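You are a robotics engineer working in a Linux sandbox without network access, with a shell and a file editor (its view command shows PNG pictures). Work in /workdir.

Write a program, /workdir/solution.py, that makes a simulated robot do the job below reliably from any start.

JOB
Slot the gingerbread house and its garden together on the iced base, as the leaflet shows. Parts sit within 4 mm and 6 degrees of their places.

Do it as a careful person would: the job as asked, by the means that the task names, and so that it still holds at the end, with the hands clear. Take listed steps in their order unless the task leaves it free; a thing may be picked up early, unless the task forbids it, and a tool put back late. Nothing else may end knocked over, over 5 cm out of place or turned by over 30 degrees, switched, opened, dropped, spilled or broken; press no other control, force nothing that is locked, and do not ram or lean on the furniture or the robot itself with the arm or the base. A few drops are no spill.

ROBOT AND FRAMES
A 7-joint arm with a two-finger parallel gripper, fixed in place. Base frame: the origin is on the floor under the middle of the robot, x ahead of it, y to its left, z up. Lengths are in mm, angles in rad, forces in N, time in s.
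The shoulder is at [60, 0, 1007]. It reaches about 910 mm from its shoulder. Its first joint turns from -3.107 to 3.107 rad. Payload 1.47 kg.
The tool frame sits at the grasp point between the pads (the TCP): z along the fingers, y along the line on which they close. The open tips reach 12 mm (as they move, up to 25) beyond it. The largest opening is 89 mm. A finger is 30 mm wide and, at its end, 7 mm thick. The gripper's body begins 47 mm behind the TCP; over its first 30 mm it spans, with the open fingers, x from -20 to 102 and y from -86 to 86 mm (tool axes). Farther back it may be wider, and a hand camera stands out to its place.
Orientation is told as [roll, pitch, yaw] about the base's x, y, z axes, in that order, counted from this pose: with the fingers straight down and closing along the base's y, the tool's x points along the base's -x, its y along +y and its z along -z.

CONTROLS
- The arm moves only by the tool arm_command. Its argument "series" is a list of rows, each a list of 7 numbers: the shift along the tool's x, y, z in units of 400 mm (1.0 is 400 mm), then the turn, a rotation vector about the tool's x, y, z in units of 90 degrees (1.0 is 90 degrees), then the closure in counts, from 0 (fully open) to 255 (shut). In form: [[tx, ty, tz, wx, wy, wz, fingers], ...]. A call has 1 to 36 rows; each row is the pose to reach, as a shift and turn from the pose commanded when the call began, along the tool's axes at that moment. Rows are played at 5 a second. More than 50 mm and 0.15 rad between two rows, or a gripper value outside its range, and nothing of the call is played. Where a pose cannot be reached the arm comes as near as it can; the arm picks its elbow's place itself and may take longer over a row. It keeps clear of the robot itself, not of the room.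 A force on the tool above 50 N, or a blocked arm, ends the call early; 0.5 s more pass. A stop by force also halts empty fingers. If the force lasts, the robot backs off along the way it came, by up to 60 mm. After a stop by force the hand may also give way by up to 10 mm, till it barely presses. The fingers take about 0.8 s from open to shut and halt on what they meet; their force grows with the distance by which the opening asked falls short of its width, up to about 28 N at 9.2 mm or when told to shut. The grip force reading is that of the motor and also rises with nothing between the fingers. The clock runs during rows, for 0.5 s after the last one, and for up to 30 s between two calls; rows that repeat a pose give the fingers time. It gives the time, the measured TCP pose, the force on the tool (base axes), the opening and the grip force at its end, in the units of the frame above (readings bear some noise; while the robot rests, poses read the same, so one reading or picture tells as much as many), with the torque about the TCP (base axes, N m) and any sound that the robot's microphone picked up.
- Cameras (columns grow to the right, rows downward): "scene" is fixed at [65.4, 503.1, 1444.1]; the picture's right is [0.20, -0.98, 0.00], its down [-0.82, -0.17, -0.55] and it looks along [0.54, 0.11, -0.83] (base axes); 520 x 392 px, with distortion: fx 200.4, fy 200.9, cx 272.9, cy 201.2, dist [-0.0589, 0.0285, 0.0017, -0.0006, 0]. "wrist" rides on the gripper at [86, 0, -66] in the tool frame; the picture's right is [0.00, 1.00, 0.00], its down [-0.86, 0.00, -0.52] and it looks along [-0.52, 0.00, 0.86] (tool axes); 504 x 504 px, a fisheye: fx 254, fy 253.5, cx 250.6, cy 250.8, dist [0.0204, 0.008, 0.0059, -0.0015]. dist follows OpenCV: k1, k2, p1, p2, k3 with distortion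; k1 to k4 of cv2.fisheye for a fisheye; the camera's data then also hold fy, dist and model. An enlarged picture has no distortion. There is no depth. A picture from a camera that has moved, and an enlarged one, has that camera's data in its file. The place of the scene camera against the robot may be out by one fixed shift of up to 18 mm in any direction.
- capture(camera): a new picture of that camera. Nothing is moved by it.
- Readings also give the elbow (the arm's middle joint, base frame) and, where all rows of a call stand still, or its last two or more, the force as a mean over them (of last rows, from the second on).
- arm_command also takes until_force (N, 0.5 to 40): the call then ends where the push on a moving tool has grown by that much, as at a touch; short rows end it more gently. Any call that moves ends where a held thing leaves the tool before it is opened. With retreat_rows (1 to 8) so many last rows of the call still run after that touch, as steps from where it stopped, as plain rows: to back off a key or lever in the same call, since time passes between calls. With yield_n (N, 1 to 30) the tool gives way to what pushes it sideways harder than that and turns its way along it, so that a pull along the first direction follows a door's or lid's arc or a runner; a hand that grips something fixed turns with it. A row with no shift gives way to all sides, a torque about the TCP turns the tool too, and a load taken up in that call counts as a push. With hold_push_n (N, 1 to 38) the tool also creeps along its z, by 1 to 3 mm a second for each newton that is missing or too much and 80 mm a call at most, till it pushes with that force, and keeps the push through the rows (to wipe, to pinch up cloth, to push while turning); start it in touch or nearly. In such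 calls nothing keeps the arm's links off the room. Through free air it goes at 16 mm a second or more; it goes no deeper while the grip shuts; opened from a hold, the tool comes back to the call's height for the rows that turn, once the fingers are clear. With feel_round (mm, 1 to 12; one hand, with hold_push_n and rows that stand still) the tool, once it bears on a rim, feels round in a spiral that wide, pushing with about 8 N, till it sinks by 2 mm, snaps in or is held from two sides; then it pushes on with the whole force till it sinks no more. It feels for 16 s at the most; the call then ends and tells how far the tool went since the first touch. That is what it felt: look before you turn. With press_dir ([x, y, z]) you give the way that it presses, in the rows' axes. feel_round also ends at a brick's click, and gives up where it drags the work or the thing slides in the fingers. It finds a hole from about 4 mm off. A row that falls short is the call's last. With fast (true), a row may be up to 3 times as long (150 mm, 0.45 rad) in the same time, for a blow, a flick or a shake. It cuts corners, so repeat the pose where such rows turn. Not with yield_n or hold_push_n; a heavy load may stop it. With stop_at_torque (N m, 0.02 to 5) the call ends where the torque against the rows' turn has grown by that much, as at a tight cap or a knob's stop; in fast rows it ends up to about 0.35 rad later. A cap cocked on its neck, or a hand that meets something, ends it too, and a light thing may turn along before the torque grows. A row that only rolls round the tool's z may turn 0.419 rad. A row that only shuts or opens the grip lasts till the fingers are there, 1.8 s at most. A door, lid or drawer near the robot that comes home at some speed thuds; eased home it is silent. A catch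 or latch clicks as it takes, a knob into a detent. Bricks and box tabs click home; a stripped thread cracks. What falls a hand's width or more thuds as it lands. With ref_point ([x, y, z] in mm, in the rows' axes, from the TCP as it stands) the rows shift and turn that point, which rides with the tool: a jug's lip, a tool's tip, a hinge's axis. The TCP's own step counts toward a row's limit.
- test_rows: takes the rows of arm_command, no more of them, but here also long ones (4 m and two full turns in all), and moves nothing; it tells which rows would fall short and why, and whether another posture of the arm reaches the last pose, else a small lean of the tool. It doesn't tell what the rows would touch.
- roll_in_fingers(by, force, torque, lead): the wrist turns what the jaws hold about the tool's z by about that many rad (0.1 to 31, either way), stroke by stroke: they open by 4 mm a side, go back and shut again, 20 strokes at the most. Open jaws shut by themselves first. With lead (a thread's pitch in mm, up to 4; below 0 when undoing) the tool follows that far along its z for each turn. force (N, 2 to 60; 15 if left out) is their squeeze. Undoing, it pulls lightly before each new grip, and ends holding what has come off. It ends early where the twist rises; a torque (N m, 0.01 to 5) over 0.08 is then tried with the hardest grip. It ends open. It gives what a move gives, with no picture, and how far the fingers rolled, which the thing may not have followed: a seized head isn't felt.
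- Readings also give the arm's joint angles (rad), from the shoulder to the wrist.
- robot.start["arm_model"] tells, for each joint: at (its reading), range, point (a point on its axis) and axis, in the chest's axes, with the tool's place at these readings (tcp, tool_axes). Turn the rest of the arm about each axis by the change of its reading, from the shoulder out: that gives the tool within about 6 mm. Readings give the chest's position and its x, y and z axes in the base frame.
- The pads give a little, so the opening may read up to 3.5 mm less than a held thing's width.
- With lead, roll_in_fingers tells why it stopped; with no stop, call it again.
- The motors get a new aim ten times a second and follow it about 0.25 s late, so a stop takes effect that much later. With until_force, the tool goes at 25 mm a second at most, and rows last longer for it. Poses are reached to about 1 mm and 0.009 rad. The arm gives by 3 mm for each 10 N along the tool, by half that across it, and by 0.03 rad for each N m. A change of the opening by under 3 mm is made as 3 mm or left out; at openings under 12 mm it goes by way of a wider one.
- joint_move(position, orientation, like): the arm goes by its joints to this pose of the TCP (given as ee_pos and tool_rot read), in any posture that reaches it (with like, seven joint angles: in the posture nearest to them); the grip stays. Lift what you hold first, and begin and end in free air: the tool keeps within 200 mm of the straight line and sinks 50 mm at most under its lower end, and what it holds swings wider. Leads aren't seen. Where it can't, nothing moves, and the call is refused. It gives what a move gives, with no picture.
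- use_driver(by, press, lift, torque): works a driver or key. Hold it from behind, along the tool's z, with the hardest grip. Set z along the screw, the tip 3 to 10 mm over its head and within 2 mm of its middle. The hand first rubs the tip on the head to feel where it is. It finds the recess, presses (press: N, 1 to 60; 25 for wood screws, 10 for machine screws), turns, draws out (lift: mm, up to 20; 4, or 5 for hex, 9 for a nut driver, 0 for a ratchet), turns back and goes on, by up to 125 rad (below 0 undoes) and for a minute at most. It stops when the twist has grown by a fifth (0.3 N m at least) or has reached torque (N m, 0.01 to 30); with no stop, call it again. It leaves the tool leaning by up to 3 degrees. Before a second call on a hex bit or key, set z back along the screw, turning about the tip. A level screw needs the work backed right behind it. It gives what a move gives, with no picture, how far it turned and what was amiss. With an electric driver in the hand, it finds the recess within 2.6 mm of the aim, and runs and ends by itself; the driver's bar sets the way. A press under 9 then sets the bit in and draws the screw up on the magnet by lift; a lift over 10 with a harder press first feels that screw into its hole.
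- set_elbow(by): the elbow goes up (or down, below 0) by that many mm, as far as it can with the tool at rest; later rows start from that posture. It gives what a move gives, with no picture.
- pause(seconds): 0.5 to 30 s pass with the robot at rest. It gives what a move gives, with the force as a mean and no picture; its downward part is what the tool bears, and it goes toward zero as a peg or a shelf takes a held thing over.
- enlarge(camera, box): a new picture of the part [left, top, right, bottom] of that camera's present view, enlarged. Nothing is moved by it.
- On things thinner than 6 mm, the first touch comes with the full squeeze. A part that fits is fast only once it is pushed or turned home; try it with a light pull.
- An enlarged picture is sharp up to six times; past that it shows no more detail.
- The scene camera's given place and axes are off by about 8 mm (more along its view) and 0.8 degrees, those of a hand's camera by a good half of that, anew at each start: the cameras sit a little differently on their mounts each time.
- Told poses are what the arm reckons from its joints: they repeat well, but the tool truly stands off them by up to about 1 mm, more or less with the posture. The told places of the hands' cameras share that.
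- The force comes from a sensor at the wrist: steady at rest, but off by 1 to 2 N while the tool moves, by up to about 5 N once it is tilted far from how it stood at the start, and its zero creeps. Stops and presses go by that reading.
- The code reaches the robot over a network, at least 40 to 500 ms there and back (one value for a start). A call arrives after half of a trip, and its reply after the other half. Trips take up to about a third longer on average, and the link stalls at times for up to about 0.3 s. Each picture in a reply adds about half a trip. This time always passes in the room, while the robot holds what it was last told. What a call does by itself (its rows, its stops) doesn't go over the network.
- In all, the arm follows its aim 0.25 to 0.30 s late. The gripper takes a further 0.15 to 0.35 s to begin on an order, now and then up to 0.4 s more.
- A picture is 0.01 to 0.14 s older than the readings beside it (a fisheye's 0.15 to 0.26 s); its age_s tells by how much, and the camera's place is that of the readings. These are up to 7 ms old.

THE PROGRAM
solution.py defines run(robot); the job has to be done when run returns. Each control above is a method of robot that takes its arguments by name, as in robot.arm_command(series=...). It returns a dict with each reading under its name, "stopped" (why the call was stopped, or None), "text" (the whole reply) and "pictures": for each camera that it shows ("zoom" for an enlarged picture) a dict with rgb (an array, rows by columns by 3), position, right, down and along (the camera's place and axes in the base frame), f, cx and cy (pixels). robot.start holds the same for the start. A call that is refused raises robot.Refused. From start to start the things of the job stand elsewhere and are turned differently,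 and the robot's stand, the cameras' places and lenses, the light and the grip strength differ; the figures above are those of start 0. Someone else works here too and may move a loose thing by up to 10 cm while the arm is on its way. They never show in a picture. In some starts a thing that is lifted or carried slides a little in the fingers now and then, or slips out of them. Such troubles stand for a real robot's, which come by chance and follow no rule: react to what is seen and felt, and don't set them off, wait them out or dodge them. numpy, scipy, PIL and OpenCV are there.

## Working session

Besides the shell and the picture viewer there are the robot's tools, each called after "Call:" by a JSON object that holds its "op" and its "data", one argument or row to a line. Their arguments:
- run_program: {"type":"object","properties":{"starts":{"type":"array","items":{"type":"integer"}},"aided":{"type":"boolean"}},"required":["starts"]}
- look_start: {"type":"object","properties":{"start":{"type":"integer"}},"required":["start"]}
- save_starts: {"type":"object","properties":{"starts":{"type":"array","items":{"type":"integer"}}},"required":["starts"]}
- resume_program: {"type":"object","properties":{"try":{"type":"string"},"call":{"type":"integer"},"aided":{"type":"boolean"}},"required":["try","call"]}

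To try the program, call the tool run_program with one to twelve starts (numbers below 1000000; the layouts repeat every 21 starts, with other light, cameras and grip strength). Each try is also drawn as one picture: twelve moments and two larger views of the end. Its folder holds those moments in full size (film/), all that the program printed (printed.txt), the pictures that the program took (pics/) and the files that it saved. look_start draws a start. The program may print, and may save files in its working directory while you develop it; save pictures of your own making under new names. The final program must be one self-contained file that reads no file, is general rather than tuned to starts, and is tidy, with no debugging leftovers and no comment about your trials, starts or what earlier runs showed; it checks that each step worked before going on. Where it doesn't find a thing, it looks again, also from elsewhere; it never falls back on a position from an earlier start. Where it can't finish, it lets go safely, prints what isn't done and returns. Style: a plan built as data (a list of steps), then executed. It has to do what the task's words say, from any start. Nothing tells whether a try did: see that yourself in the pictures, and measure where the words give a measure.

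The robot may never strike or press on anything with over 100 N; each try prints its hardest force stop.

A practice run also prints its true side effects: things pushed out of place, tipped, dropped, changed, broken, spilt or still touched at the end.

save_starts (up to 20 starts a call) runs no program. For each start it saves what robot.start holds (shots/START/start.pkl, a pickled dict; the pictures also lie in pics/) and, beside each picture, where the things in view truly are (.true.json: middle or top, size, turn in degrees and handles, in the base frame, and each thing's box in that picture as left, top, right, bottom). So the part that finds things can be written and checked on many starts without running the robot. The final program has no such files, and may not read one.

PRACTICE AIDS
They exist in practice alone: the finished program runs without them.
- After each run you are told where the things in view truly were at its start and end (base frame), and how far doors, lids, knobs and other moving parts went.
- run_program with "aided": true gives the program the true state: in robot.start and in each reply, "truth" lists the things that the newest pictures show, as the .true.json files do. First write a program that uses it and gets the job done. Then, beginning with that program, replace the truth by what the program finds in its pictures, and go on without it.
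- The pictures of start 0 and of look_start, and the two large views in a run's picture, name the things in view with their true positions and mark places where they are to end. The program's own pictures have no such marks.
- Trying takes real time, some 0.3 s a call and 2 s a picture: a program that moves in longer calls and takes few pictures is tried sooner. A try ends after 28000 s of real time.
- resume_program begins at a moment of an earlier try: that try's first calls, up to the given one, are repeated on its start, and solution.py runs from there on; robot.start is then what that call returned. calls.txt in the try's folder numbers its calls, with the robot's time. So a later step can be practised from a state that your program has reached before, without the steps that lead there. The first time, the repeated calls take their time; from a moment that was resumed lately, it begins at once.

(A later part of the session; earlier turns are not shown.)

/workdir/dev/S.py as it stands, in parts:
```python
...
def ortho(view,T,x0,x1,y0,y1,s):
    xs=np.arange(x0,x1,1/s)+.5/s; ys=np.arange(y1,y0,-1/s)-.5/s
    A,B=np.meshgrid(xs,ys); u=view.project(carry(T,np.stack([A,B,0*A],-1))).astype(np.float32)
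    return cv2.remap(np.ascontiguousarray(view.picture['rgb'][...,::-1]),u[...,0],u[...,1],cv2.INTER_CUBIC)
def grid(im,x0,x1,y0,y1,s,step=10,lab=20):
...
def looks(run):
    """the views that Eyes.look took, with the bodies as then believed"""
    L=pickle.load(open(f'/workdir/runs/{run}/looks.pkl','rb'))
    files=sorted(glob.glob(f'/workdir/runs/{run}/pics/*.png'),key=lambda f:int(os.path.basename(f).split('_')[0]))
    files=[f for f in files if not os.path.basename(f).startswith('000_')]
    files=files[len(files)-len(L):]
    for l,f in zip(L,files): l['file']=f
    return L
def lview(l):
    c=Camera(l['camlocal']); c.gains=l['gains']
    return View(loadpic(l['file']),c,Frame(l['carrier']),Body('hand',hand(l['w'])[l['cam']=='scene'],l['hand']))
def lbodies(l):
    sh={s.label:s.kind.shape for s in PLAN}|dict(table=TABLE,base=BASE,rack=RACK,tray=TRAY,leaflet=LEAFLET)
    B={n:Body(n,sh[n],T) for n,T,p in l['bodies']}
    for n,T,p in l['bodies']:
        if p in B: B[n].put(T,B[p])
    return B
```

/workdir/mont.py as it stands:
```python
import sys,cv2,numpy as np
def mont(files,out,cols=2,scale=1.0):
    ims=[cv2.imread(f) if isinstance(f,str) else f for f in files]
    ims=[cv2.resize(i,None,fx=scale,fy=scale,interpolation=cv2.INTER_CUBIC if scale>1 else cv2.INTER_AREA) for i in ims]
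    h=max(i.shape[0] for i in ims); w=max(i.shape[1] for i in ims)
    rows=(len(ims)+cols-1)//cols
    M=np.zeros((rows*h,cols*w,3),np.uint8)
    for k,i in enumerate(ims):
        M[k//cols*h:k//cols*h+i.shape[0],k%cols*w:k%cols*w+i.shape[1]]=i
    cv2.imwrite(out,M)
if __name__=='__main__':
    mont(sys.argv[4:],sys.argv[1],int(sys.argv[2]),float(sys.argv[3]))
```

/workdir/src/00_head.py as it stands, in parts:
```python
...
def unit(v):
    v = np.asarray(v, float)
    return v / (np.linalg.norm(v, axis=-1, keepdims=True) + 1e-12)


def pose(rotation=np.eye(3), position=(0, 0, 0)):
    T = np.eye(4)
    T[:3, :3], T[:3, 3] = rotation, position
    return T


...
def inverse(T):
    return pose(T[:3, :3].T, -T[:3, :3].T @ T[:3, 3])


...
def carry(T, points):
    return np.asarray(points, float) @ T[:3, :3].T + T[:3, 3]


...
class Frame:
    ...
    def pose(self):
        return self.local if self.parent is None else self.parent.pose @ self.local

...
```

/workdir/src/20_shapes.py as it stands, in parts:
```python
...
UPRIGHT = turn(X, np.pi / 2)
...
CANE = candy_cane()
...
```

```bash
cd /workdir && cat src/70_scene.py
```

```text
# ---------------------------------------------------------------------------------------------
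# Looking, and getting about
# ---------------------------------------------------------------------------------------------

class Eyes:
    """Takes the pictures."""

    def __init__(self, robot, arm):
        self.robot, self.arm, self.wide = robot, arm, robot.start["pictures"]
        self.told_mount = inverse(arm.pose) @ told_pose(self.wide["wrist"])
        self.cameras = {"wrist": Camera(self.told_mount), "scene": Camera(np.eye(4))}
        for name, camera in self.cameras.items():
            camera.gains = grey_gains(self.wide[name]["rgb"])

    def view(self, name, picture):
        carrier = Frame(self.arm.pose if name == "wrist" else told_pose(picture))
        shape = hand(round(self.arm.opening))[name == "scene"]
        return View(picture, self.cameras[name], carrier, Body("hand", shape, self.arm.pose))

    def look(self, name, points=None):
        """A view from that camera, enlarged round the points where they are in sight."""
        wide = self.view(name, self.wide[name])
        places = np.zeros((0, 2)) if points is None else wide.project(points)
        places = places[wide.shows(places, 0)]
        if len(places):
            size = int(np.clip(np.ptp(places, axis=0).max(), 84, 300))
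            corner = np.clip((places.min(0) + places.max(0) - size) / 2, 0, (wide.width - size, wide.height - size))
            left, top = corner.astype(int).tolist()
            picture = self.robot.enlarge(camera=name, box=[left, top, left + size, top + size])["pictures"]["zoom"]
        else:
            picture = self.robot.capture(camera=name)["pictures"][name]
        if name == "wrist":
            self.arm.sighted(told_pose(picture) @ inverse(self.told_mount))
        return self.view(name, picture)


def around(body, margin):
    """The corners of a box round the body."""
    return carry(body.pose, list(product(*zip(body.shape.low - margin, body.shape.high + margin))))


def side_in_sight(part, lenses, bodies):
    """How much of a part's side can be seen from each of the lenses' places."""
    points = carry(part.pose, part.shape.points[::len(part.shape.points) // 24 + 1])
    sights = unit(lenses[:, None] - points)
    rays = points[:, None] + sights[:, :, None] * np.arange(5, 125, 5)[:, None]
    size = part.shape.high - part.shape.low
    seen = np.abs(sights @ part.pose[:3, :2]) @ unit(size[1::-1])
    for body in bodies:
        if body is not part and body.shape.distance(carry(inverse(body.pose), points), 90).min() < 90:
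            seen *= body.shape.distance(carry(inverse(body.pose), rays), 1).min(-1) > 0
    return seen.mean(1)


class Mover:
    """Takes the hand, and what it holds, from place to place without touching anything."""

    ROOM = 16.0
    LENS = np.array([86.0, 0.0, -66.0])
    UNSEEN = (Body("loose things", TABLE, shift(z=TABLE_HEIGHT + 52)),)

    def __init__(self, arm, bodies):
        self.arm, self.kinematics, self.bodies = arm, arm.kinematics, bodies

    def room(self, poses, cap=ROOM, also=()):
        arm, poses = self.arm, np.reshape(poses, (-1, 4, 4))
        others = [body for body in self.bodies if not body.rides_on(arm.tool)] + list(also)
        moving = [(hand(round(arm.opening))[1], np.eye(4))]
        moving += [(body.shape, inverse(arm.pose) @ body.pose) for body in self.bodies if body.rides_on(arm.tool)]
        return np.min([clearance(shape, poses @ T, others, cap) for shape, T in moving], 0)

    def passable(self, poses, room):
        steps = np.array(steps_through(poses, 12, 0.08))
        return self.kinematics.strain(steps).max() < np.inf and self.room(steps, room + 0.1).min() >= room

    def ways_out(self, T):
        """Poses in free air to which a straight move leads from the pose, with their distances."""
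        room = min(6, self.room(T)[0]) - 1
        for lift, pull in product((0, 35, 70, 110, 160, 230), (0, 60, 140)):
            way = shift(*(lift * Z - pull * self.kinematics.outward(T[:3, 3]))) @ T
            if self.kinematics.strain(way) < np.inf and self.room(way, also=self.UNSEEN)[0] >= self.ROOM:
                if lift + pull == 0 or self.kinematics.stretch(T) > 640 or self.passable([T, way], room):
                    yield lift + 1.5 * pull, way

    def route(self, goal):
        arm = self.arm
        (posture,), (awkward,) = self.kinematics.postures(goal)
        if awkward == np.inf:
            raise Trouble("a pose is out of reach")
        windings, (distance, angle) = arm.windings(goal, posture), apart(arm.pose, goal)
        if distance < 130 and angle < 0.5 and not windings:
            if self.passable([arm.pose, goal], min(6, *self.room([arm.pose, goal])) - 1.5):
                return [goal]
        pairs = product(self.ways_out(arm.pose), self.ways_out(goal))
        for (_, out), (_, back) in sorted(pairs, key=lambda pair: pair[0][0] + pair[1][0]):
            sweep = arm.sweep(out, back, windings)
            if self.passable(sweep, self.ROOM - 1):
                return sweep + [goal]
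        raise Trouble("no way is free")

    def travel(self, goal):
        for _ in range(2):
            if self.kinematics.swivel(self.arm.joints) > 0.35:
                self.arm.raise_elbow()
            if self.arm.follow(self.route(goal)):
                return
            if self.arm.stopped:
                break
        raise Trouble("the arm didn't get through")

    def vantages(self, point, distances, part=None):
        """Goes to one pose after another from which the hand camera sees the point, each from a new side.

        With a part, it prefers poses that show the part's side.
        """
        outward, used = bearing(self.kinematics.outward(point)), []
        leans = [(0, 0), (40, 0), (55, 0)] + [(25, towards) for towards in range(0, 360, 60)]
        turns = np.array([tool_turn(outward + yaw * DEG, lean * DEG, outward + towards * DEG)
                          for yaw in range(-140, 141, 35) for lean, towards in leans])
        sights = unit([(-0.18, 0, 1)] + ([(-0.3, -0.8, 1), (-0.3, 0.8, 1)] if part else []))

        def angles(A, B):
            return np.arccos(np.clip((np.einsum("kij,ij->k", A[:, :3, :3], B[:3, :3]) - 1) / 2, -1, 1))

        for distance in distances:
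            poses = np.concatenate([shift(*point) @ turns @ shift(*-self.LENS - distance * sight) for sight in sights])
            lenses = carry_many(poses, self.LENS[None])[:, 0]
            costs = self.kinematics.postures(poses)[1] + 0.5 * leaning(poses) + 0.3 * angles(poses, self.arm.pose)
            for T, lens in used:
                costs += 2 * ramp(-angles(poses, T), -1.6, 0) + 3 * ramp(unit(lenses - point) @ unit(lens - point), 0.8, 1)
            if part:
                costs -= 7 * side_in_sight(part, lenses, self.bodies)
            costs[self.room(poses, 30) < 30] = np.inf
            for k in np.argsort(costs)[:min(6, np.isfinite(costs).sum())]:
                try:
                    self.travel(poses[k])
                except Trouble:
                    continue
                used.append((poses[k], lenses[k]))
                yield
                break

    def overview(self, heading, lean):
        """Goes high up, to look over the table in that direction."""
        shoulder = self.kinematics.points[1] * (1, 1, 0)
        T = shift(*shoulder) @ turn(Z, heading) @ shift(330 + 160 * lean, 0, TABLE_HEIGHT + 370) @ tool_turn(0, lean)
        if self.arm.pose[2, 3] < TABLE_HEIGHT + 340:
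            with suppress(Trouble):
                return self.travel(T)
        if not self.arm.jump(T, self.kinematics.postures(T)[0][0]):
            self.travel(T)


# ---------------------------------------------------------------------------------------------
# Keeping track of where things are
# ---------------------------------------------------------------------------------------------

# Each board's shape, its marks while nothing has been taken from it, and those that last.
BOARDS = {"base": (BASE, BASE_MARKS, BASE_MARKS), "rack": (RACK, FULL_RACK_MARKS, RACK_MARKS),
          "tray": (TRAY, FULL_TRAY_MARKS, TRAY_MARKS)}
ON_TABLE = freedom((5, 5, 0.03), (0.03, 0.03, 1.5))
JUST_MEASURED = freedom((1.5, 1.5, 0.03), (0.03, 0.03, 0.4))
UNDER_HAND = freedom((5, 5, 1), (0.15, 0.15, 1.5))


class Scene:
    """Finds the things on the table and measures them."""

    def __init__(self, eyes, mover):
        self.eyes, self.mover, self.bodies = eyes, mover, mover.bodies
        self.table = Body("table", TABLE, shift(z=TABLE_HEIGHT))
        self.boards = {name: Body(name, shape, np.eye(4)) for name, (shape, *_) in BOARDS.items()}
        self.base, self.leaflet = self.boards["base"], Body("leaflet", LEAFLET, np.eye(4))
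        self.parts = [Part(step, step.stock, self.boards[step.board]) if step.board else Part(step, np.eye(4))
                      for step in PLAN]
        self.bodies.append(self.table)
        self.surveyed = False

    def load(self, board):
        return [board] + [part for part in self.parts if part.parent is board]

    def know(self, *bodies):
        self.bodies += [body for body in bodies if body not in self.bodies]

    def forget(self, body):
        self.bodies[:] = [other for other in self.bodies if other is not body]

    def fit(self, views, bodies, free, reach, priors=None):
        """A fit in which boards lie level on the table, and the fixed camera may be a little off."""
        level = {board: spot(*board.position[:2], self.table.position[2] - board.shape.low[2], bearing(board.pose[:, 0]))
                 for board in self.boards.values() if board in free}
        fixed = self.eyes.cameras["scene"]
        if any(view.camera is fixed for view in views):
            free = {fixed: freedom(1.5, 0.02)} | free
        return Fit(views, bodies, free, self.bodies, reach, level | (priors or {}))

    def look_over(self, turns, lean=25):
        """Wide views of the table from high up, round the direction of the base."""
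        heading, views = bearing(self.mover.kinematics.outward(self.base.position)), []
        for angle in turns:
            with suppress(Trouble):
                self.mover.overview(np.clip(heading + angle * DEG, -2, 2), lean * DEG)
            views.append(self.eyes.look("wrist"))
        return views

    def survey(self):
        """Finds the boards and the leaflet, and calibrates both cameras on them."""
        eyes, height = self.eyes, self.table.position[2]
        first = [eyes.view(name, picture) for name, picture in eyes.wide.items()]
        self.base.local = max((vote([view], BASE_MARKS, height) for view in first), key=lambda found: found[0])[1]
        views = self.look_over((0,), 50) + self.look_over((40, 0, -40))
        for board in self.boards.values():
            self.guess_board(board, views)
            self.know(*self.load(board))
        self.leaflet.local = vote(views, LEAFLET_MARKS, height, 100, 6)[1]
        if clearance(LEAFLET, self.leaflet.pose, self.boards.values(), 5)[0] > -5:
            self.know(self.leaflet)
        for board in self.boards.values():
            self.find_board(board, self.calibrate if board is self.base else self.measure_board)
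        self.calibrate_fixed_camera()
        self.surveyed = True
        return views

    def guess_board(self, board, views):
        _, at_first, lasting = BOARDS[board.name]
        pattern, near = (lasting, board.pose) if self.surveyed else (at_first, None)
        board.local = vote(views, pattern, self.table.position[2], near=near)[1] @ shift(z=BOARD)

    def find_board(self, board, measure):
        """Measures a board where it should be; if it isn't there, looks for it, farther round each time."""
        last = board.local
        for turns in ((), (0, 40, -40), (80, 20, -20, -80), (120, 60, -60, -120)):
            if turns:
                self.guess_board(board, self.look_over(turns))
            if measure(board):
                return
            board.local = last
        raise Trouble(f"the {board.name} isn't to be seen")

    def calibrate(self, base):
        """Measures the base from several sides, and with it the hand camera's mount and colour cast."""
        camera, views, fit = self.eyes.cameras["wrist"], [], None
        for _ in self.mover.vantages(base.position, (320, 220, 220, 220)):
            views.append(self.eyes.look("wrist", around(base, 10)))
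            if len(views) == 1:
                self.balance(views[0])
                if self.fit(views, [base], {base: freedom(10, (0.5, 0.5, 3))}, 14).support(base)[1] < 0.5:
                    return False
        if len(views) > 2:
            fit = self.fit(views, [base], {base: freedom(10, (0.05, 0.05, 3)), camera: freedom(5, 0.6)}, 10,
                           {camera: self.eyes.told_mount})
            self.table.local = shift(z=base.position[2] + BASE.low[2])
        return fit is not None and fit.support(base)[1] > 0.6

    def balance(self, view):
        """Sets a camera's gains so that the icing on the base is white."""
        cells = np.array(list(product(range(-120, 121, 4), range(-100, 101, 4), [0])))
        places = view.project(carry(self.base.pose, cells))
        columns, rows = places[view.shows(places)].astype(int).T
        if len(rows) > 200:
            view.camera.gains = grey_gains(view.picture["rgb"][rows, columns])
            view.balance()

    def calibrate_fixed_camera(self):
        camera = self.eyes.cameras["scene"]
        views = [self.eyes.look("scene", around(board, 25)) for board in self.boards.values()]
        self.balance(views[0])
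        for view in views:
            view.balance()
        seen, guessed = vote(views[:1], BASE_MARKS, self.table.position[2])
        offset = self.base.position - guessed[:3, 3] - BOARD * Z
        if seen > 0.5 and np.linalg.norm(offset) < 50:
            camera.local = shift(*(offset @ views[0].pose[:3, :3]))
        bodies = [body for board in self.boards.values() for body in self.load(board)]
        self.fit(views, bodies, {camera: freedom(15, 1)}, 14, {camera: np.eye(4)})

    def measure_board(self, board):
        """Measures a board and what stands on it from above. Tells whether it is there."""
        for _ in self.mover.vantages(carry(board.pose, board.shape.centre), (320, 260)):
            view = self.eyes.look("wrist", around(board, 20))
            fit = self.fit([view], self.load(board), {board: freedom((10, 10, 1.5), (0.15, 0.15, 3))}, 16)
            found, shares = np.array([fit.support(body) for body in self.load(board)]).T
            if (found[0] > 80 and shares[0] > 0.65) or found.sum() > 0.5 * (found / (shares + 1e-9)).sum() + 20:
                return True
        return False

    def measure(self, part, closely):
        """Measures a part where it should be, or from afar its board. Tells whether it is there."""
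        board = part.parent
        view = self.eyes.look("wrist", around(part, 90 if board and not closely else 30))
        if not board:
            part.put(part.pose, Frame(shift(*part.middle)))
            fit = self.fit([view], [part], {part.parent: ON_TABLE}, 6 if closely else 10)
        elif closely:
            fit = self.fit([view], self.load(board), {part: part.kind.play, board: JUST_MEASURED}, 3.5)
        else:
            fit = self.fit([view], self.load(board), {board: ON_TABLE}, 10)
        found = fit.finds(part) or (board and not closely and fit.finds(board))
        if not found:
            fit.undo()
        part.put(part.pose, board)
        return found

    def measure_held(self, part, place, least_slip=None):
        """Measures how the part lies in the fingers, and the board under it. Tells whether the board is there.

        The hand camera judges heights poorly. So the part is taken to sit as deep in the fingers as it
        did, unless both cameras together show that it has slid by more than least_slip.
        """
        board, goal, hold = place.parent, Body("", part.shape, place.goal()), part.parent
        near = [body for body in self.load(board)[1:] if np.linalg.norm(body.position - goal.position) < 110]
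        view = self.eyes.look("wrist", np.r_[around(part, 8), around(goal, 20)])

        def fitted(views, slid, reach):
            free = {board: UNDER_HAND, hold: hold.play(slid)} | {body: freedom(0.5, 0.3) for body in near}
            fit = self.fit(views, [board, part] + near, free, reach, {hold: hold.likeliest()})
            found = any(fit.finds(body) for body in [board] + near)
            fit.undo(near if found else free)
            return fit, found

        if least_slip:
            fit, _ = fitted([view, self.eyes.look("scene", around(goal, 70))], True, 8)
            slip = between(fit.before[hold], hold.local)
            if not fit.finds(part) or max(abs(slip[2]), 140 * abs(slip[4])) < least_slip:
                hold.local = fit.before[hold]
        fit, found = fitted([view], False, 5)
        if part.kind is CANES:
            self.count_stripes(view, part, fit.before[hold])
        hold.measured |= found
        return found

    def count_stripes(self, view, cane, before):
        """Finds the tilt of a held cane. Its stripes look alike, so the fit starts from several."""
        hold, results = cane.parent, []
        start = before @ shift(y=between(before, hold.local)[1])
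        for angle in (0, 3, -3, 6, -6):
            hold.local = start @ turn(Y, angle * DEG)
            fit = self.fit([view], [cane], {hold: freedom((1.5, 0.05, 0.02), (0.15, 3, 0.15))}, 2.5, {hold: start})
            results.append((fit.support(cane)[0] * (1 - 0.01 * abs(angle)), hold.local))
        hold.local = max(results, key=lambda result: result[0])[1]

    def examine(self, part, from_here=False):
        """Measures a part from two sides. Tells whether it is about where it should be."""
        points, board = around(part, 25), part.parent
        views = [self.eyes.look("wrist", points)] if from_here else []
        for _ in self.mover.vantages(points.mean(0), [200] * (2 - len(views)), part):
            views.append(self.eyes.look("wrist", points))
        free = {part: part.kind.misfit if board else freedom(3, 5)}
        if board:
            free |= {board: ON_TABLE} | {view.carrier: freedom(0.5, 0.12) for view in views}
        fit = self.fit(views, self.load(board) if board else [part], free, 6)
        if not fit.finds(part):
            fit.undo()
            return False
        if not board:
            self.lay_level(part)
        if part.kind is SNOWMEN:
            self.find_nose(part, views)
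        return True

    def relief(self):
        """The height of the table, or of a board, in each cell of the map."""
        height = self.table.position[2]
        return np.max([np.where(board.shape.distance(carry(inverse(board.pose), plane(height + 4))) < 0,
                                board.position[2], height) for board in self.boards.values()], 0)

    def lay_level(self, part):
        """Takes a part that is seen all but at rest on the table or on a board to lie just so."""
        ups = [part.pose[:3, :3] @ rest[2, :3] for rest in part.kind.rests]
        up, middle = max(ups, key=lambda up: up[2]), part.middle
        if up[2] > np.cos(4 * DEG):
            T = stood(part.shape, turn(np.cross(up, Z), 1) @ pose(part.pose[:3, :3]))
            ground = [self.table] + list(self.boards.values())
            for floor in [body.position[2] for body in ground]:
                there = shift(*middle[:2], floor) @ T
                if abs(carry(there, part.shape.centre)[2] - middle[2]) < 3:
                    if abs(clearance(part.shape, there, ground, 1)[0]) < 0.5:
                        return part.put(there)

    def find(self, part, views=()):
        """Finds a part that isn't where it should be."""
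        self.forget(part)
        tried = []
        for point in self.hunches(part, views):
            if sum(np.linalg.norm(point - other) < 30 for other in tried) < 2:
                tried.append(point)
                if self.identify(part, point):
                    return
        raise Trouble(f"the {part.name} isn't to be seen")

    def hunches(self, part, views):
        """Where to look for a part: wherever something stands out, and on the boards.

        With no views to start from, the part was seen before, and the search spreads from there.
        """
        height, last = self.table.position[2] + 28, None if views else part.middle[:2]
        if not views:
            yield np.r_[last, height]
        for turns in ((0, 40, -40), (20, -20, -65, 65), (0, 45, 90, -45, -90)):
            points = list(self.oddities(views or self.look_over(turns), height)[:4])
            points += [np.r_[carry(board.pose, board.shape.centre)[:2], height] for board in self.boards.values()]
            yield from points if last is None else sorted(points, key=lambda point: np.linalg.norm(point[:2] - last))
            views = ()

    def oddities(self, views, height):
        """Points within reach where the views show something unknown on the table, the plainest first."""
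        known, cells = [body for body in self.bodies if body is not self.table], plane(height)
        busy, seen = sum(corners_and_curves(view, view.cover(known + [view.hand], 4) | view.cover(
            [body for body in known if body is self.leaflet], 20), height) for view in views)
        reach = np.linalg.norm((cells - self.mover.kinematics.points[1])[..., :2], axis=-1)
        score = busy / (seen + 1) * (reach > 250) * (reach < 950)
        for body in known:
            if body.parent is None:
                margin = 28 if body is self.leaflet else 8
                score *= body.shape.distance(carry(inverse(body.pose), cells - 18 * Z), 30) > margin
        peaks = (score == maximum_filter(score, 19)) & (score > 0.03)
        return cells[peaks][np.argsort(-score[peaks])]

    def identify(self, part, point):
        """Looks from several sides whether the part is near the point, and measures how it lies.

        Where something like it shows, but not how it lies, it looks again, at that thing's side.
        """
        views = []
        for count in (3, 2, 2):
            box, vantages = point + np.c_[rectangle(230, 230), np.zeros(4)], self.mover.vantages(
                point, [240] * count, part if views else None)
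            views = views[-2:] + [self.eyes.look("wrist", box) for _ in vantages]
            likely, fits = self.recognise(part, point, views) if len(views) > 1 else (False, False)
            if fits:
                self.know(part)
                if part.kind is SNOWMEN:
                    self.find_nose(part, views)
                if self.examine(part):
                    return True
                self.forget(part)
            if not (likely or fits):
                return False
            point = part.middle
        return False

    def recognise(self, part, point, views):
        """Tells whether the views show something like the part, and whether its outline fits; if so, puts it there."""
        known = [body for body in self.bodies if body is not self.table]
        ghost, middle = Body(part.name, part.shape, np.eye(4)), shift(*part.shape.centre)

        def tried(T):
            ghost.put(T, Frame(T @ middle))
            fit = Fit(views, [ghost], {ghost.parent: freedom(4, 6)}, self.bodies + [ghost], 4)
            found, share = fit.support(ghost)
            gap = clearance(part.shape, ghost.pose, self.bodies, 10)[0]
            adrift = max(ramp(gap, 2.5, 8), ramp(-gap, 2, 4))
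            found *= all(np.mean(body.shape.distance(carry(inverse(body.pose) @ ghost.pose, part.shape.points)) < 1) < 0.6
                         for body in known if isinstance(body, Part))
            return found * share ** 2 * (1 - 0.8 * adrift), found > 30 and share > 0.55, ghost.pose

        def best(results):
            return max(results, key=lambda result: result[0])

        sheets = [Sheet(view, part.shape, point, known) for view in views]
        poses = np.array(likely_poses(sheets, part.kind, point, self.relief()) + [part.pose])
        agreement = sum(sheet.agreement(poses) for sheet in sheets)
        first = best(map(tried, poses))
        alike = first[2] @ part.kind.lookalikes
        alike = alike[np.argsort(-sum(sheet.agreement(alike) for sheet in sheets))[:24]]
        _, fits, T = best([first, *map(tried, alike)])
        likely = agreement.max() > 0.3
        if fits or likely:
            part.put(T if fits else poses[agreement.argmax()])
        return likely, fits

    def find_nose(self, snowman, views):
        """Turns the snowman about his axis to where the views show his nose. Tells whether they do."""
        angles, nose = np.arange(0, 360, 1.5) * DEG, np.array([(0, -y, 38) for y in (12.2, 13.2, 14.2)])
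        points = carry_many(snowman.pose @ np.array([turn(Z, angle) for angle in angles]), nose)
        score = np.zeros(len(angles))
        for view in views:
            depth, _ = view.trace(points[:, 1], [Body("", Shape(*SNOWMAN.solids[:-1]), snowman.pose)])
            clear = depth > np.linalg.norm(points[:, 1] - view.pose[:3, 3], axis=1)
            score += clear * likeness(ORANGE, view.sample(view.project(points))).mean(1)
        score = gaussian_filter1d(score, 2.5, mode="wrap")
        if score.max() > 0.25:
            snowman.local = snowman.local @ turn(Z, angles[score.argmax()])
        return score.max() > 0.25
```

```bash
cd /workdir && cat dev/sec.sh dev/log.sh; ls runs | tail -9; dev/sec.sh 032_start0 "left candy" "MOVE|TROUBLE|STOP|grip|closed|examined|RECOG|DONE|SOUND|held" 190 70
```

```text
#!/bin/bash
# sec.sh run "part regex" pattern width max : the log of the steps that match
awk -v p="$2" '/ MOVE /{on=($0 ~ p)} /INSPECT/{on=("INSPECT" ~ p)} on' /workdir/runs/$1/dev.log | grep -v '^ *[0-9.]* \{8\}' | grep -v 'grip None' | grep -E "${3:-.}" | sed -E 's/np.float64//; s/np\.//g; s/array//g; s/ +/ /g; s/stopped in row//; s/the force on the tool changed by as much as was ask/force/' | cut -c1-${4:-150} | head -${5:-80}
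#!/bin/bash
# log.sh run [pattern] [width]
grep -v '^ *[0-9.]* \{8\}' /workdir/runs/$1/dev.log | grep -v 'grip None' | grep -E "${2:-MOVE|DONE|TROUBLE|STOP|SHORT|Error|examined|nose|dragged|line }" | cut -c1-${3:-150} | head -${4:-120}
031_start8
032_start0
032_start1
032_start2
032_start3
032_start4
032_start5
032_start6
032_start7
1099.8 MOVE left candy cane
1099.8 grip (([12., 0., 72.]), ([-1. , 0. , 0.2]), 'lean 12 10 cost 3.9', 'w', (8.0), 'to', ([-34., -58., -9.])) 3.7s
1118.9 closed 8.1 F 28.1 joints [ 0.19 0.45 0.13 1.88 0.17 0.92 -2.15]
1130.5 held [ 0.09 -1.37 27.05 -0.18 -0.57 -0.41] IH [ 0.2 -0.2 0. 0. -0.6 0. ] w 8.1 TRUE [-0.1 0.6 2.1] yaw -0.2 tilt 1
1136.5 held [ 0.64 -0.7 13.87 0.06 -0.22 0.12] IH [ 0. -0.2 -0. -0. -0.6 0. ] w 8.1 TRUE [0.7 0.3 1.6] yaw 0.3 tilt 0
1149.5 STOP  11: force [0.0, -0.3, 0.0] w 8.1
1156.5 examined False [-0. -0. 0. -0. 0. 0.] TRUE [ 3.2 0.5 -0.5] yaw 0.4 tilt 6
1156.5 TROUBLE the left candy cane isn't where it was put
1176.2 examined False [-0. -0. 0. -0. -0. 0.] TRUE [ 4.1 0. -0.2] yaw 0.4 tilt 6
1191.8 RECOGNISE (True_, False_) [365. 398. 768.] [360.5 396. 787.5] [ 0.03 -0.17 -0.99] TRUE [-5.3 -0.1 3.4] yaw 50.2 tilt 6
1217.4 RECOGNISE (True_, True_) [360. 396. 788.] [350.8 412. 789.8] [0.73 0.06 0.68] TRUE [-14.9 -1.1 7.6] yaw 0.8 tilt 6
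1250.8 examined True [ 48.9 2.3 11.6 3.4 -49.8 -2.3] TRUE [-15.9 -1.1 8.1] yaw 5.5 tilt 6
1250.8 grip (([25., 0., 70.]), ([ 0.6, 0. , -0.8]), 'lean 4 50 cost 9.8', 'w', (8.0), 'to', ([-34., -58., -9.])) 2.3s
1250.8 grip (([30., 0., 61.]), ([ 0.6, 0. , -0.8]), 'lean 4 50 cost 7.7', 'w', (8.0), 'to', ([-34., -58., -9.])) 14.6s
1283.1 closed 8.4 F 28.1 joints [ 0.99 0.34 -0.08 2.01 0.05 0.85 -1.38]
1290.1 held [-1.54 0.27 25.57 -0.09 0.13 -0.07] IH [-0. -0.1 0. 0. 0.1 -0. ] w 8.1 TRUE [-15.6 -0.4 10.3] yaw -0.6 tilt 55
1296.1 held [ 1.01 -0.18 14.46 -0.09 -0.56 -0.06] IH [-0. 0.1 0. 0. 0.8 -0. ] w 8.1 TRUE [-15.4 -0.6 10.5] yaw -0.6 tilt 55
1318.7 examined False [-0. -0. 0. 0. 0. -0.] TRUE [ -8.5 8.4 -20.1] yaw -68.7 tilt 90
1318.7 TROUBLE the left candy cane isn't where it was put
1339.3 examined False [-0. -0. 0. 0. 0. -0.] TRUE [ -7.8 8.7 -19.4] yaw -68.6 tilt 90
1354.9 RECOGNISE (True_, True_) [365. 399. 768.] [365.2 386.1 764.5] [-0.02 -1. 0.01] TRUE [-0.3 -0.5 2.3] yaw -0.0 tilt 90
1384.6 examined True [-34.4 4.3 13.1 -77.8 53.2 -53.5] TRUE [-0.3 -0.3 1.9] yaw 0.1 tilt 90
1384.6 grip (([ 0., -26., 40.]), ([0. , 0.5, 0.9]), 'lean 30 60 cost 18.5', 'w', (8.0), 'to', ([-34., -58., -9.])) 2.7s
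1404.9 closed 8.1 F 27.7 joints [ 0.97 0.37 0.13 2.15 -0.82 0.83 -0.91]
1413.5 held [ -1.17 -0.5 26.83 -1.21 1.04 -120.23] IH [ 0.2 0.1 -0. 0.1 -0.9 0. ] w 8.1 TRUE [-1.9 1.1 2.6] yaw 0.7 tilt 0
1419.3 held [ -0.35 0.06 13.95 -0.21 0.27 -119.68] IH [ 0.3 0.1 0. 0.2 -1.2 0. ] w 8.1 TRUE [-2.5 1.4 2.8] yaw 0.1 tilt 1
1434.3 STOP  11: force [-1.0, -0.4, 0.0] w 8.1
1446.2 examined False [ -0.6 -1.4 -1.9 -2.6 -1.6 -120. ] TRUE [1.7 1.4 1.2] yaw 1.4 tilt 8
1446.2 TROUBLE the left candy cane isn't where it was put
1461.4 RECOGNISE (True_, False_) [380. 392. 768.] [380.6 403.8 795. ] [0.17 0.1 0.98] TRUE [-11.5 -1.5 -9.1] yaw -78.5 tilt 8
1490.5 RECOGNISE (True_, False_) [381. 404. 795.] [395.1 382.7 786.6] [-0.49 0.43 0.76] TRUE [14.7 -5.6 9.2] yaw 18.2 tilt 8
1525.4 RECOGNISE (True_, True_) [395. 383. 787.] [398.7 401.6 790. ] [0.72 0.19 0.66] TRUE [-17.1 -2.9 10.4] yaw 4.9 tilt 8
1559.4 examined True [ -13.8 -45. 9.1 -40.1 -38.4 -112.2] TRUE [-16.8 -2.2 9.5] yaw 7.0 tilt 8
1559.4 grip (([11., 0., 64.]), ([ 0.9, 0. , -0.5]), 'lean 18 30 cost 7.4', 'w', (8.0), 'to', ([-34., -58., -9.])) 3.0s
1559.4 grip (([ 9., 0., 59.]), ([ 0.9, 0. , -0.3]), 'lean 27 20 cost 7.0', 'w', (8.0), 'to', ([-34., -58., -9.])) 24.3s
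1600.6 closed 9.5 F 27.9 joints [ 0.55 0.24 0.31 2.37 -0.45 0.26 1.08]
1610.1 STOP  24: the force on the tool passed its limit at 54 N (the [-5.8, -4.5, 4.7] w 8.1
1610.1 TROUBLE the arm didn't get through
1644.1 held [-2.3 -0.05 28.12 0.21 6.04 0.12] IH [-2.4 -0. 0. -0. -6. -0. ] w 8.1 TRUE [-23.6 0.3 17.1] yaw 1.3 tilt 81
1650.5 held [-0.27 -0.52 14.24 -0.15 0.57 0.1 ] IH [-2.6 -0. -0. 0. -6.3 -0. ] w 8.1 TRUE [-23.5 0.7 17.3] yaw -0.7 tilt 75
1672.5 examined False [-0. -0. -0. -0. 0. -0.] TRUE [-22.5 1. -17.3] yaw -1.6 tilt 70
1672.5 TROUBLE the left candy cane isn't where it was put
1693.5 examined False [-0. -0. -0. -0. 0. -0.] TRUE [-22.8 0.9 -17.2] yaw -1.6 tilt 70
1710.3 RECOGNISE (True_, False_) [308. 352. 768.] [313.1 352.8 791.6] [ 0.36 0.39 -0.85] 
1743.4 RECOGNISE (True_, True_) [313. 353. 792.] [325.7 335.5 766.7] [-0.94 -0.03 0.35] TRUE [0.2 0.8 1.6] yaw 2.2 tilt 70
1781.7 examined True [-49.4 0.1 12.2 -2.4 69.6 -1.9] TRUE [0. 0.8 1.8] yaw 6.1 tilt 70
1781.7 grip (([-8., 0., 75.]), ([-0.8, 0. , -0.6]), 'lean 30 40 cost 9.0', 'w', (8.0), 'to', ([-34., -58., -9.])) 7.8s
1809.9 closed 8.1 F 27.6 joints [-1.05 -0.45 2.21 2.28 -0.21 0.75 2.13]
1822.1 held [ -1.18 0.04 26.65 0.68 -0.06 -179.69] IH [ 1.9 -0.2 0. 0. 0.5 0. ] w 8.1 TRUE [-3.7 0.1 0.6] yaw 0.1 tilt 1
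1828.1 held [ 0.53 0.2 14.39 -0.83 0.02 179.79] IH [ 2. -0.2 -0. 0. 0.6 0. ] w 8.1 TRUE [-3.8 -0.1 0.6] yaw 0.7 tilt 1
1842.9 STOP  10: force [-0.9, 0.0, 0.4] w 8.1
1850.2 examined True [ 1.1 -0.3 -0.4 8.1 -0.1 -178.9] TRUE [-1.6 0.4 0.1] yaw -0.5 tilt 6
1850.2 grip (([-6., 0., 70.]), ([-0.9, 0. , -0.5]), 'lean 25 30 cost 6.2', 'w', (8.0), 'to', ([-34., -58., -9.])) 22.9s
1889.2 closed 8.1 F 27.7 joints [-1.41 -0.23 2.51 2.29 -0.38 0.82 -1.03]
1894.1 held [ -1.04 0.02 26.68 0.19 -0.72 -179.82] IH [ 1.2 -0.1 0. 0. -0. 0. ] w 8.1 TRUE [-2.6 -0.6 0.8] yaw 0.2 tilt 1
1900.4 held [ -0.08 0.81 13.8 0.09 0.37 -179.82] IH [ 1.2 -0.1 0. 0. 0. 0. ] w 8.1 TRUE [-3.3 -0.1 0.3] yaw 0.2 tilt 1
1917.2 STOP  10: force [-1.0, 0.7, 0.9] w 8.1
1924.1 examined True [ 1.2 0.2 -0.3 7.7 0.3 -178.7] TRUE [-1.2 -0.3 0.2] yaw -0.8 tilt 6
1924.1 TROUBLE the left candy cane can't be put in its place
```

```bash
cd /workdir && nproc && free -g | head -2; cat dev/x16.py dev/S.py; dev/sec.sh 032_start1 "candy" "MOVE|TROUBLE|STOP|fit|examined|DONE" 150 40
```

```text
2
               total        used        free      shared  buff/cache   available
Mem:               3           0           3           0           0           3

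def _build(self):
    self.prepare(); P=self.scene.parts
    for k in ORDER: self.achieve(P[k])
    for k in ORDER: self.inspect(P[k])
Builder.build=_build
ORDER=(13,14,15,16,9,11)
"""offline helpers on top of the sources"""
import glob,sys,os,json,pickle,time
for _f in sorted(glob.glob('/workdir/src/[0-9]*.py')): exec(compile(open(_f).read(),_f,'exec'),globals())
sys.path.insert(0,'/workdir')
from mont import mont
np.set_printoptions(precision=2,suppress=True,linewidth=200)
def loadpic(f):
    d=json.load(open(f[:-4]+'.json'))
    for k in ('position','right','down','along','dist'):
        if k in d: d[k]=np.array(d[k],float)
    d['rgb']=cv2.imread(f)[...,::-1].copy(); d['file']=f; return d
def loadrun(r,kind=''):
    return [loadpic(f) for f in sorted(glob.glob(f'/workdir/runs/{r}/pics/*{kind}.png'),key=lambda f:int(os.path.basename(f).split('_')[0]))]
MOUNT0=pose(Rotation.from_matrix(np.array([[0,1,0],[-0.8557,0,-0.5175],[-0.5175,0,0.8557]]).T).as_matrix(),[86.15,0.1,-66.4])
def wview(pic,cam,w=89):
    tool=Frame(told_pose(pic)@inverse(MOUNT0)); return View(pic,cam,tool,Body('hand',hand(int(round(w)))[0],np.eye(4),tool))
def draw(view,outlines,s=1.0):
    im=cv2.resize(np.ascontiguousarray(view.picture['rgb'][...,::-1]),None,fx=s,fy=s,interpolation=cv2.INTER_CUBIC)
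    for o in outlines:
        if o.view is not view: continue
        u=view.project(carry(o.body.pose,o.points)); m=o.matched() if o.places is not None else np.zeros(len(u))
        for k,(p,g) in enumerate(zip(u,m)):
            cv2.circle(im,tuple(np.round(((p+.5)*s-.5)*4).astype(int).tolist()),4,(255,255,0) if g>.3 else (255,0,255),-1,cv2.LINE_AA,2)
    return im
def ortho(view,T,x0,x1,y0,y1,s):
    xs=np.arange(x0,x1,1/s)+.5/s; ys=np.arange(y1,y0,-1/s)-.5/s
    A,B=np.meshgrid(xs,ys); u=view.project(carry(T,np.stack([A,B,0*A],-1))).astype(np.float32)
    return cv2.remap(np.ascontiguousarray(view.picture['rgb'][...,::-1]),u[...,0],u[...,1],cv2.INTER_CUBIC)
def grid(im,x0,x1,y0,y1,s,step=10,lab=20):
    ov=im.copy()
    for x in range(int(np.ceil(x0/step))*step,int(x1)+1,step):
        u=int(round((x-x0)*s-.5)); cv2.line(ov,(u,0),(u,im.shape[0]),(255,255,0),1)
    for y in range(int(np.ceil(y0/step))*step,int(y1)+1,step):
        v=int(round((y1-y)*s-.5)); cv2.line(ov,(0,v),(im.shape[1],v),(255,255,0),1)
    im=cv2.addWeighted(ov,0.3,im,0.7,0)
    for x in range(int(np.ceil(x0/lab))*lab,int(x1)+1,lab): cv2.putText(im,str(x),(int((x-x0)*s)+1,12),0,0.4,(0,255,255),1)
    for y in range(int(np.ceil(y0/lab))*lab,int(y1)+1,lab): cv2.putText(im,str(y),(1,int((y1-y)*s)-2),0,0.4,(0,255,255),1)
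    return im
def looks(run):
    """the views that Eyes.look took, with the bodies as then believed"""
    L=pickle.load(open(f'/workdir/runs/{run}/looks.pkl','rb'))
    files=sorted(glob.glob(f'/workdir/runs/{run}/pics/*.png'),key=lambda f:int(os.path.basename(f).split('_')[0]))
    files=[f for f in files if not os.path.basename(f).startswith('000_')]
    files=files[len(files)-len(L):]
    for l,f in zip(L,files): l['file']=f
    return L
def lview(l):
    c=Camera(l['camlocal']); c.gains=l['gains']
    return View(loadpic(l['file']),c,Frame(l['carrier']),Body('hand',hand(l['w'])[l['cam']=='scene'],l['hand']))
def lbodies(l):
    sh={s.label:s.kind.shape for s in PLAN}|dict(table=TABLE,base=BASE,rack=RACK,tray=TRAY,leaflet=LEAFLET)
    B={n:Body(n,sh[n],T) for n,T,p in l['bodies']}
    for n,T,p in l['bodies']:
        if p in B: B[n].put(T,B[p])
    return B
 930.1 MOVE left candy cane
 939.1 fit112 0.3s tray 253/0.99 left_candy_cane 121/0.76 right_candy_cane 135/0.70
 941.2 fit113 0.2s tray 0/0.00 left_candy_cane 151/0.83 right_candy_cane 191/1.00
 956.5 fit114 0.9s base 308/0.88 left_candy_cane 103/1.08 left_side_wall 35/0.96 door 11/0.28 front_gable 0/0.00 left_dark_tree_half 54/0.70 left_ligh
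 956.5 fit115 0.5s base 224/0.97 left_candy_cane 100/1.06 left_side_wall 35/0.96 door 11/0.29 front_gable 0/0.00 left_dark_tree_half 0/0.00 left_light
 956.5 fit116 0.1s left_candy_cane 100/1.06
 956.5 fit117 0.1s left_candy_cane 99/1.06
 956.5 fit118 0.1s left_candy_cane 99/1.06
 956.5 fit119 0.1s left_candy_cane 48/0.50
 956.5 fit120 0.1s left_candy_cane 64/0.74
 961.6 fit121 0.5s base 201/0.95 left_candy_cane 98/1.02 left_side_wall 36/0.95 door 17/0.53 front_gable 0/0.00 left_dark_tree_half 0/0.00 left_light_
 961.6 fit122 0.1s left_candy_cane 98/1.02
 961.6 fit123 0.1s left_candy_cane 98/1.02
 961.6 fit124 0.1s left_candy_cane 54/0.60
 961.6 fit125 0.1s left_candy_cane 60/0.62
 961.6 fit126 0.1s left_candy_cane 55/0.64
 975.7 STOP  5: forcee [0.6, -0.2, -1.3] w 8.0
 982.1 fit127 1.7s base 719/0.94 left_side_wall 35/0.83 right_side_wall 11/0.67 door 10/0.10 back_gable 5/0.83 front_gable 21/0.51 snowman 145/0.90 le
 982.1 examined True [-0.5 0.1 -0.1 -0.7 5.3 -0.3] TRUE [ 0.3 -0.1 0.5] yaw -0.3 tilt 6
 994.8 fit128 2.0s base 926/0.94 left_side_wall 4/0.31 right_side_wall 29/0.78 door 4/0.03 front_gable 40/0.69 snowman 139/0.88 left_roof_panel 257/0.
 994.8 examined True [-0.1 -0.5 -0.4 -1.1 5.2 -2.3] TRUE [0. 0.6 0.7] yaw 1.7 tilt 6
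1006.6 fit129 1.5s base 607/0.95 right_side_wall 4/0.17 door 2/0.07 snowman 168/0.94 left_roof_panel 156/0.75 right_roof_panel 157/0.92 chimney 15/0.4
1010.1 fit130 0.6s base 275/0.97 left_side_wall 4/0.13 left_roof_panel 37/0.84 left_light_tree_half 40/0.90 left_candy_cane 161/0.86
1019.1 fit131 1.0s base 296/0.87 left_candy_cane 102/1.08 left_side_wall 35/0.96 door 10/0.26 front_gable 0/0.00 left_dark_tree_half 50/0.69 left_ligh
1019.1 fit132 0.5s base 214/0.97 left_candy_cane 100/1.08 left_side_wall 35/0.96 door 10/0.26 front_gable 0/0.00 left_dark_tree_half 0/0.00 left_light
1019.1 fit133 0.1s left_candy_cane 100/1.09
1019.1 fit134 0.1s left_candy_cane 101/1.08
1019.1 fit135 0.1s left_candy_cane 57/0.66
1019.1 fit136 0.1s left_candy_cane 52/0.55
1019.1 fit137 0.1s left_candy_cane 61/0.72
1024.3 fit138 0.5s base 197/0.96 left_candy_cane 94/1.02 left_side_wall 36/0.96 door 9/0.23 front_gable 0/0.00 left_dark_tree_half 0/0.00 left_light_t
1024.3 fit139 0.1s left_candy_cane 94/1.02
1024.3 fit140 0.1s left_candy_cane 96/1.02
1024.3 fit141 0.1s left_candy_cane 53/0.61
1024.3 fit142 0.1s left_candy_cane 51/0.54
1024.3 fit143 0.1s left_candy_cane 54/0.64
1041.4 STOP  9: forcee [0.6, 0.4, -0.8] w 8.0
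1047.8 fit144 1.7s base 714/0.95 left_side_wall 34/0.96 right_side_wall 2/0.33 door 14/0.12 back_gable 5/0.83 front_gable 15/0.44 snowman 140/0.87 lef
1047.8 examined True [ 1.9 0.5 0.2 -0.1 -1.9 0.3] TRUE [ 1.5 0.6 -1.2] yaw 0.1 tilt 6
1047.8 DONE left candy cane [ 1.89 0.52 0.23 -0.13 -1.85 0.29]
```

```bash
cd /workdir && cat > dev/t30.py <<'E'
exec(open('/workdir/dev/S.py').read())
L=looks('032_start1')
ims=[]
for l in L:
    if l['fit'] in (112,113,127,128,129,130) and l['cam']=='wrist':
        nxt=[m for m in L if m['fit']>l['fit']][0]
        B=lbodies(nxt if l['fit'] in (127,128,129) else l); c=B['left candy cane']; v=lview(l)
        e=carry(inverse(c.pose),v.pose[:3,3]); print(l['fit'],e, v.focus[0]/np.linalg.norm(e))
        if abs(unit(e-(9,0,33))[1])>0.35:
            im=ortho(v,c.pose@UPRIGHT,-15,35,-5,75,9)
            for s in CANE.solids:
                pass
            ims.append(grid(im,-15,35,-5,75,9,step=5,lab=10))
cv2.imwrite('v/a.png',np.hstack(ims[:4]))
E
python3 dev/t30.py
```

```text
112 [-42.68  -0.02 267.89] 1.1763374032896217
113 [-54.97   1.35 201.95] 3.174849341472231
127 [-78.57  -1.23 198.26] 3.566043318812942
127 [-80.76 153.57 138.18] 1.5882925442598033
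128 [-83.37 151.35 138.17] 1.568860971663938
128 [ 47.26 163.63 150.36] 1.5634239256976512
129 [-44.28  -0.15 269.1 ] 1.1675176388015847
130 [-55.04   1.1  201.46] 3.1611558566736924
```

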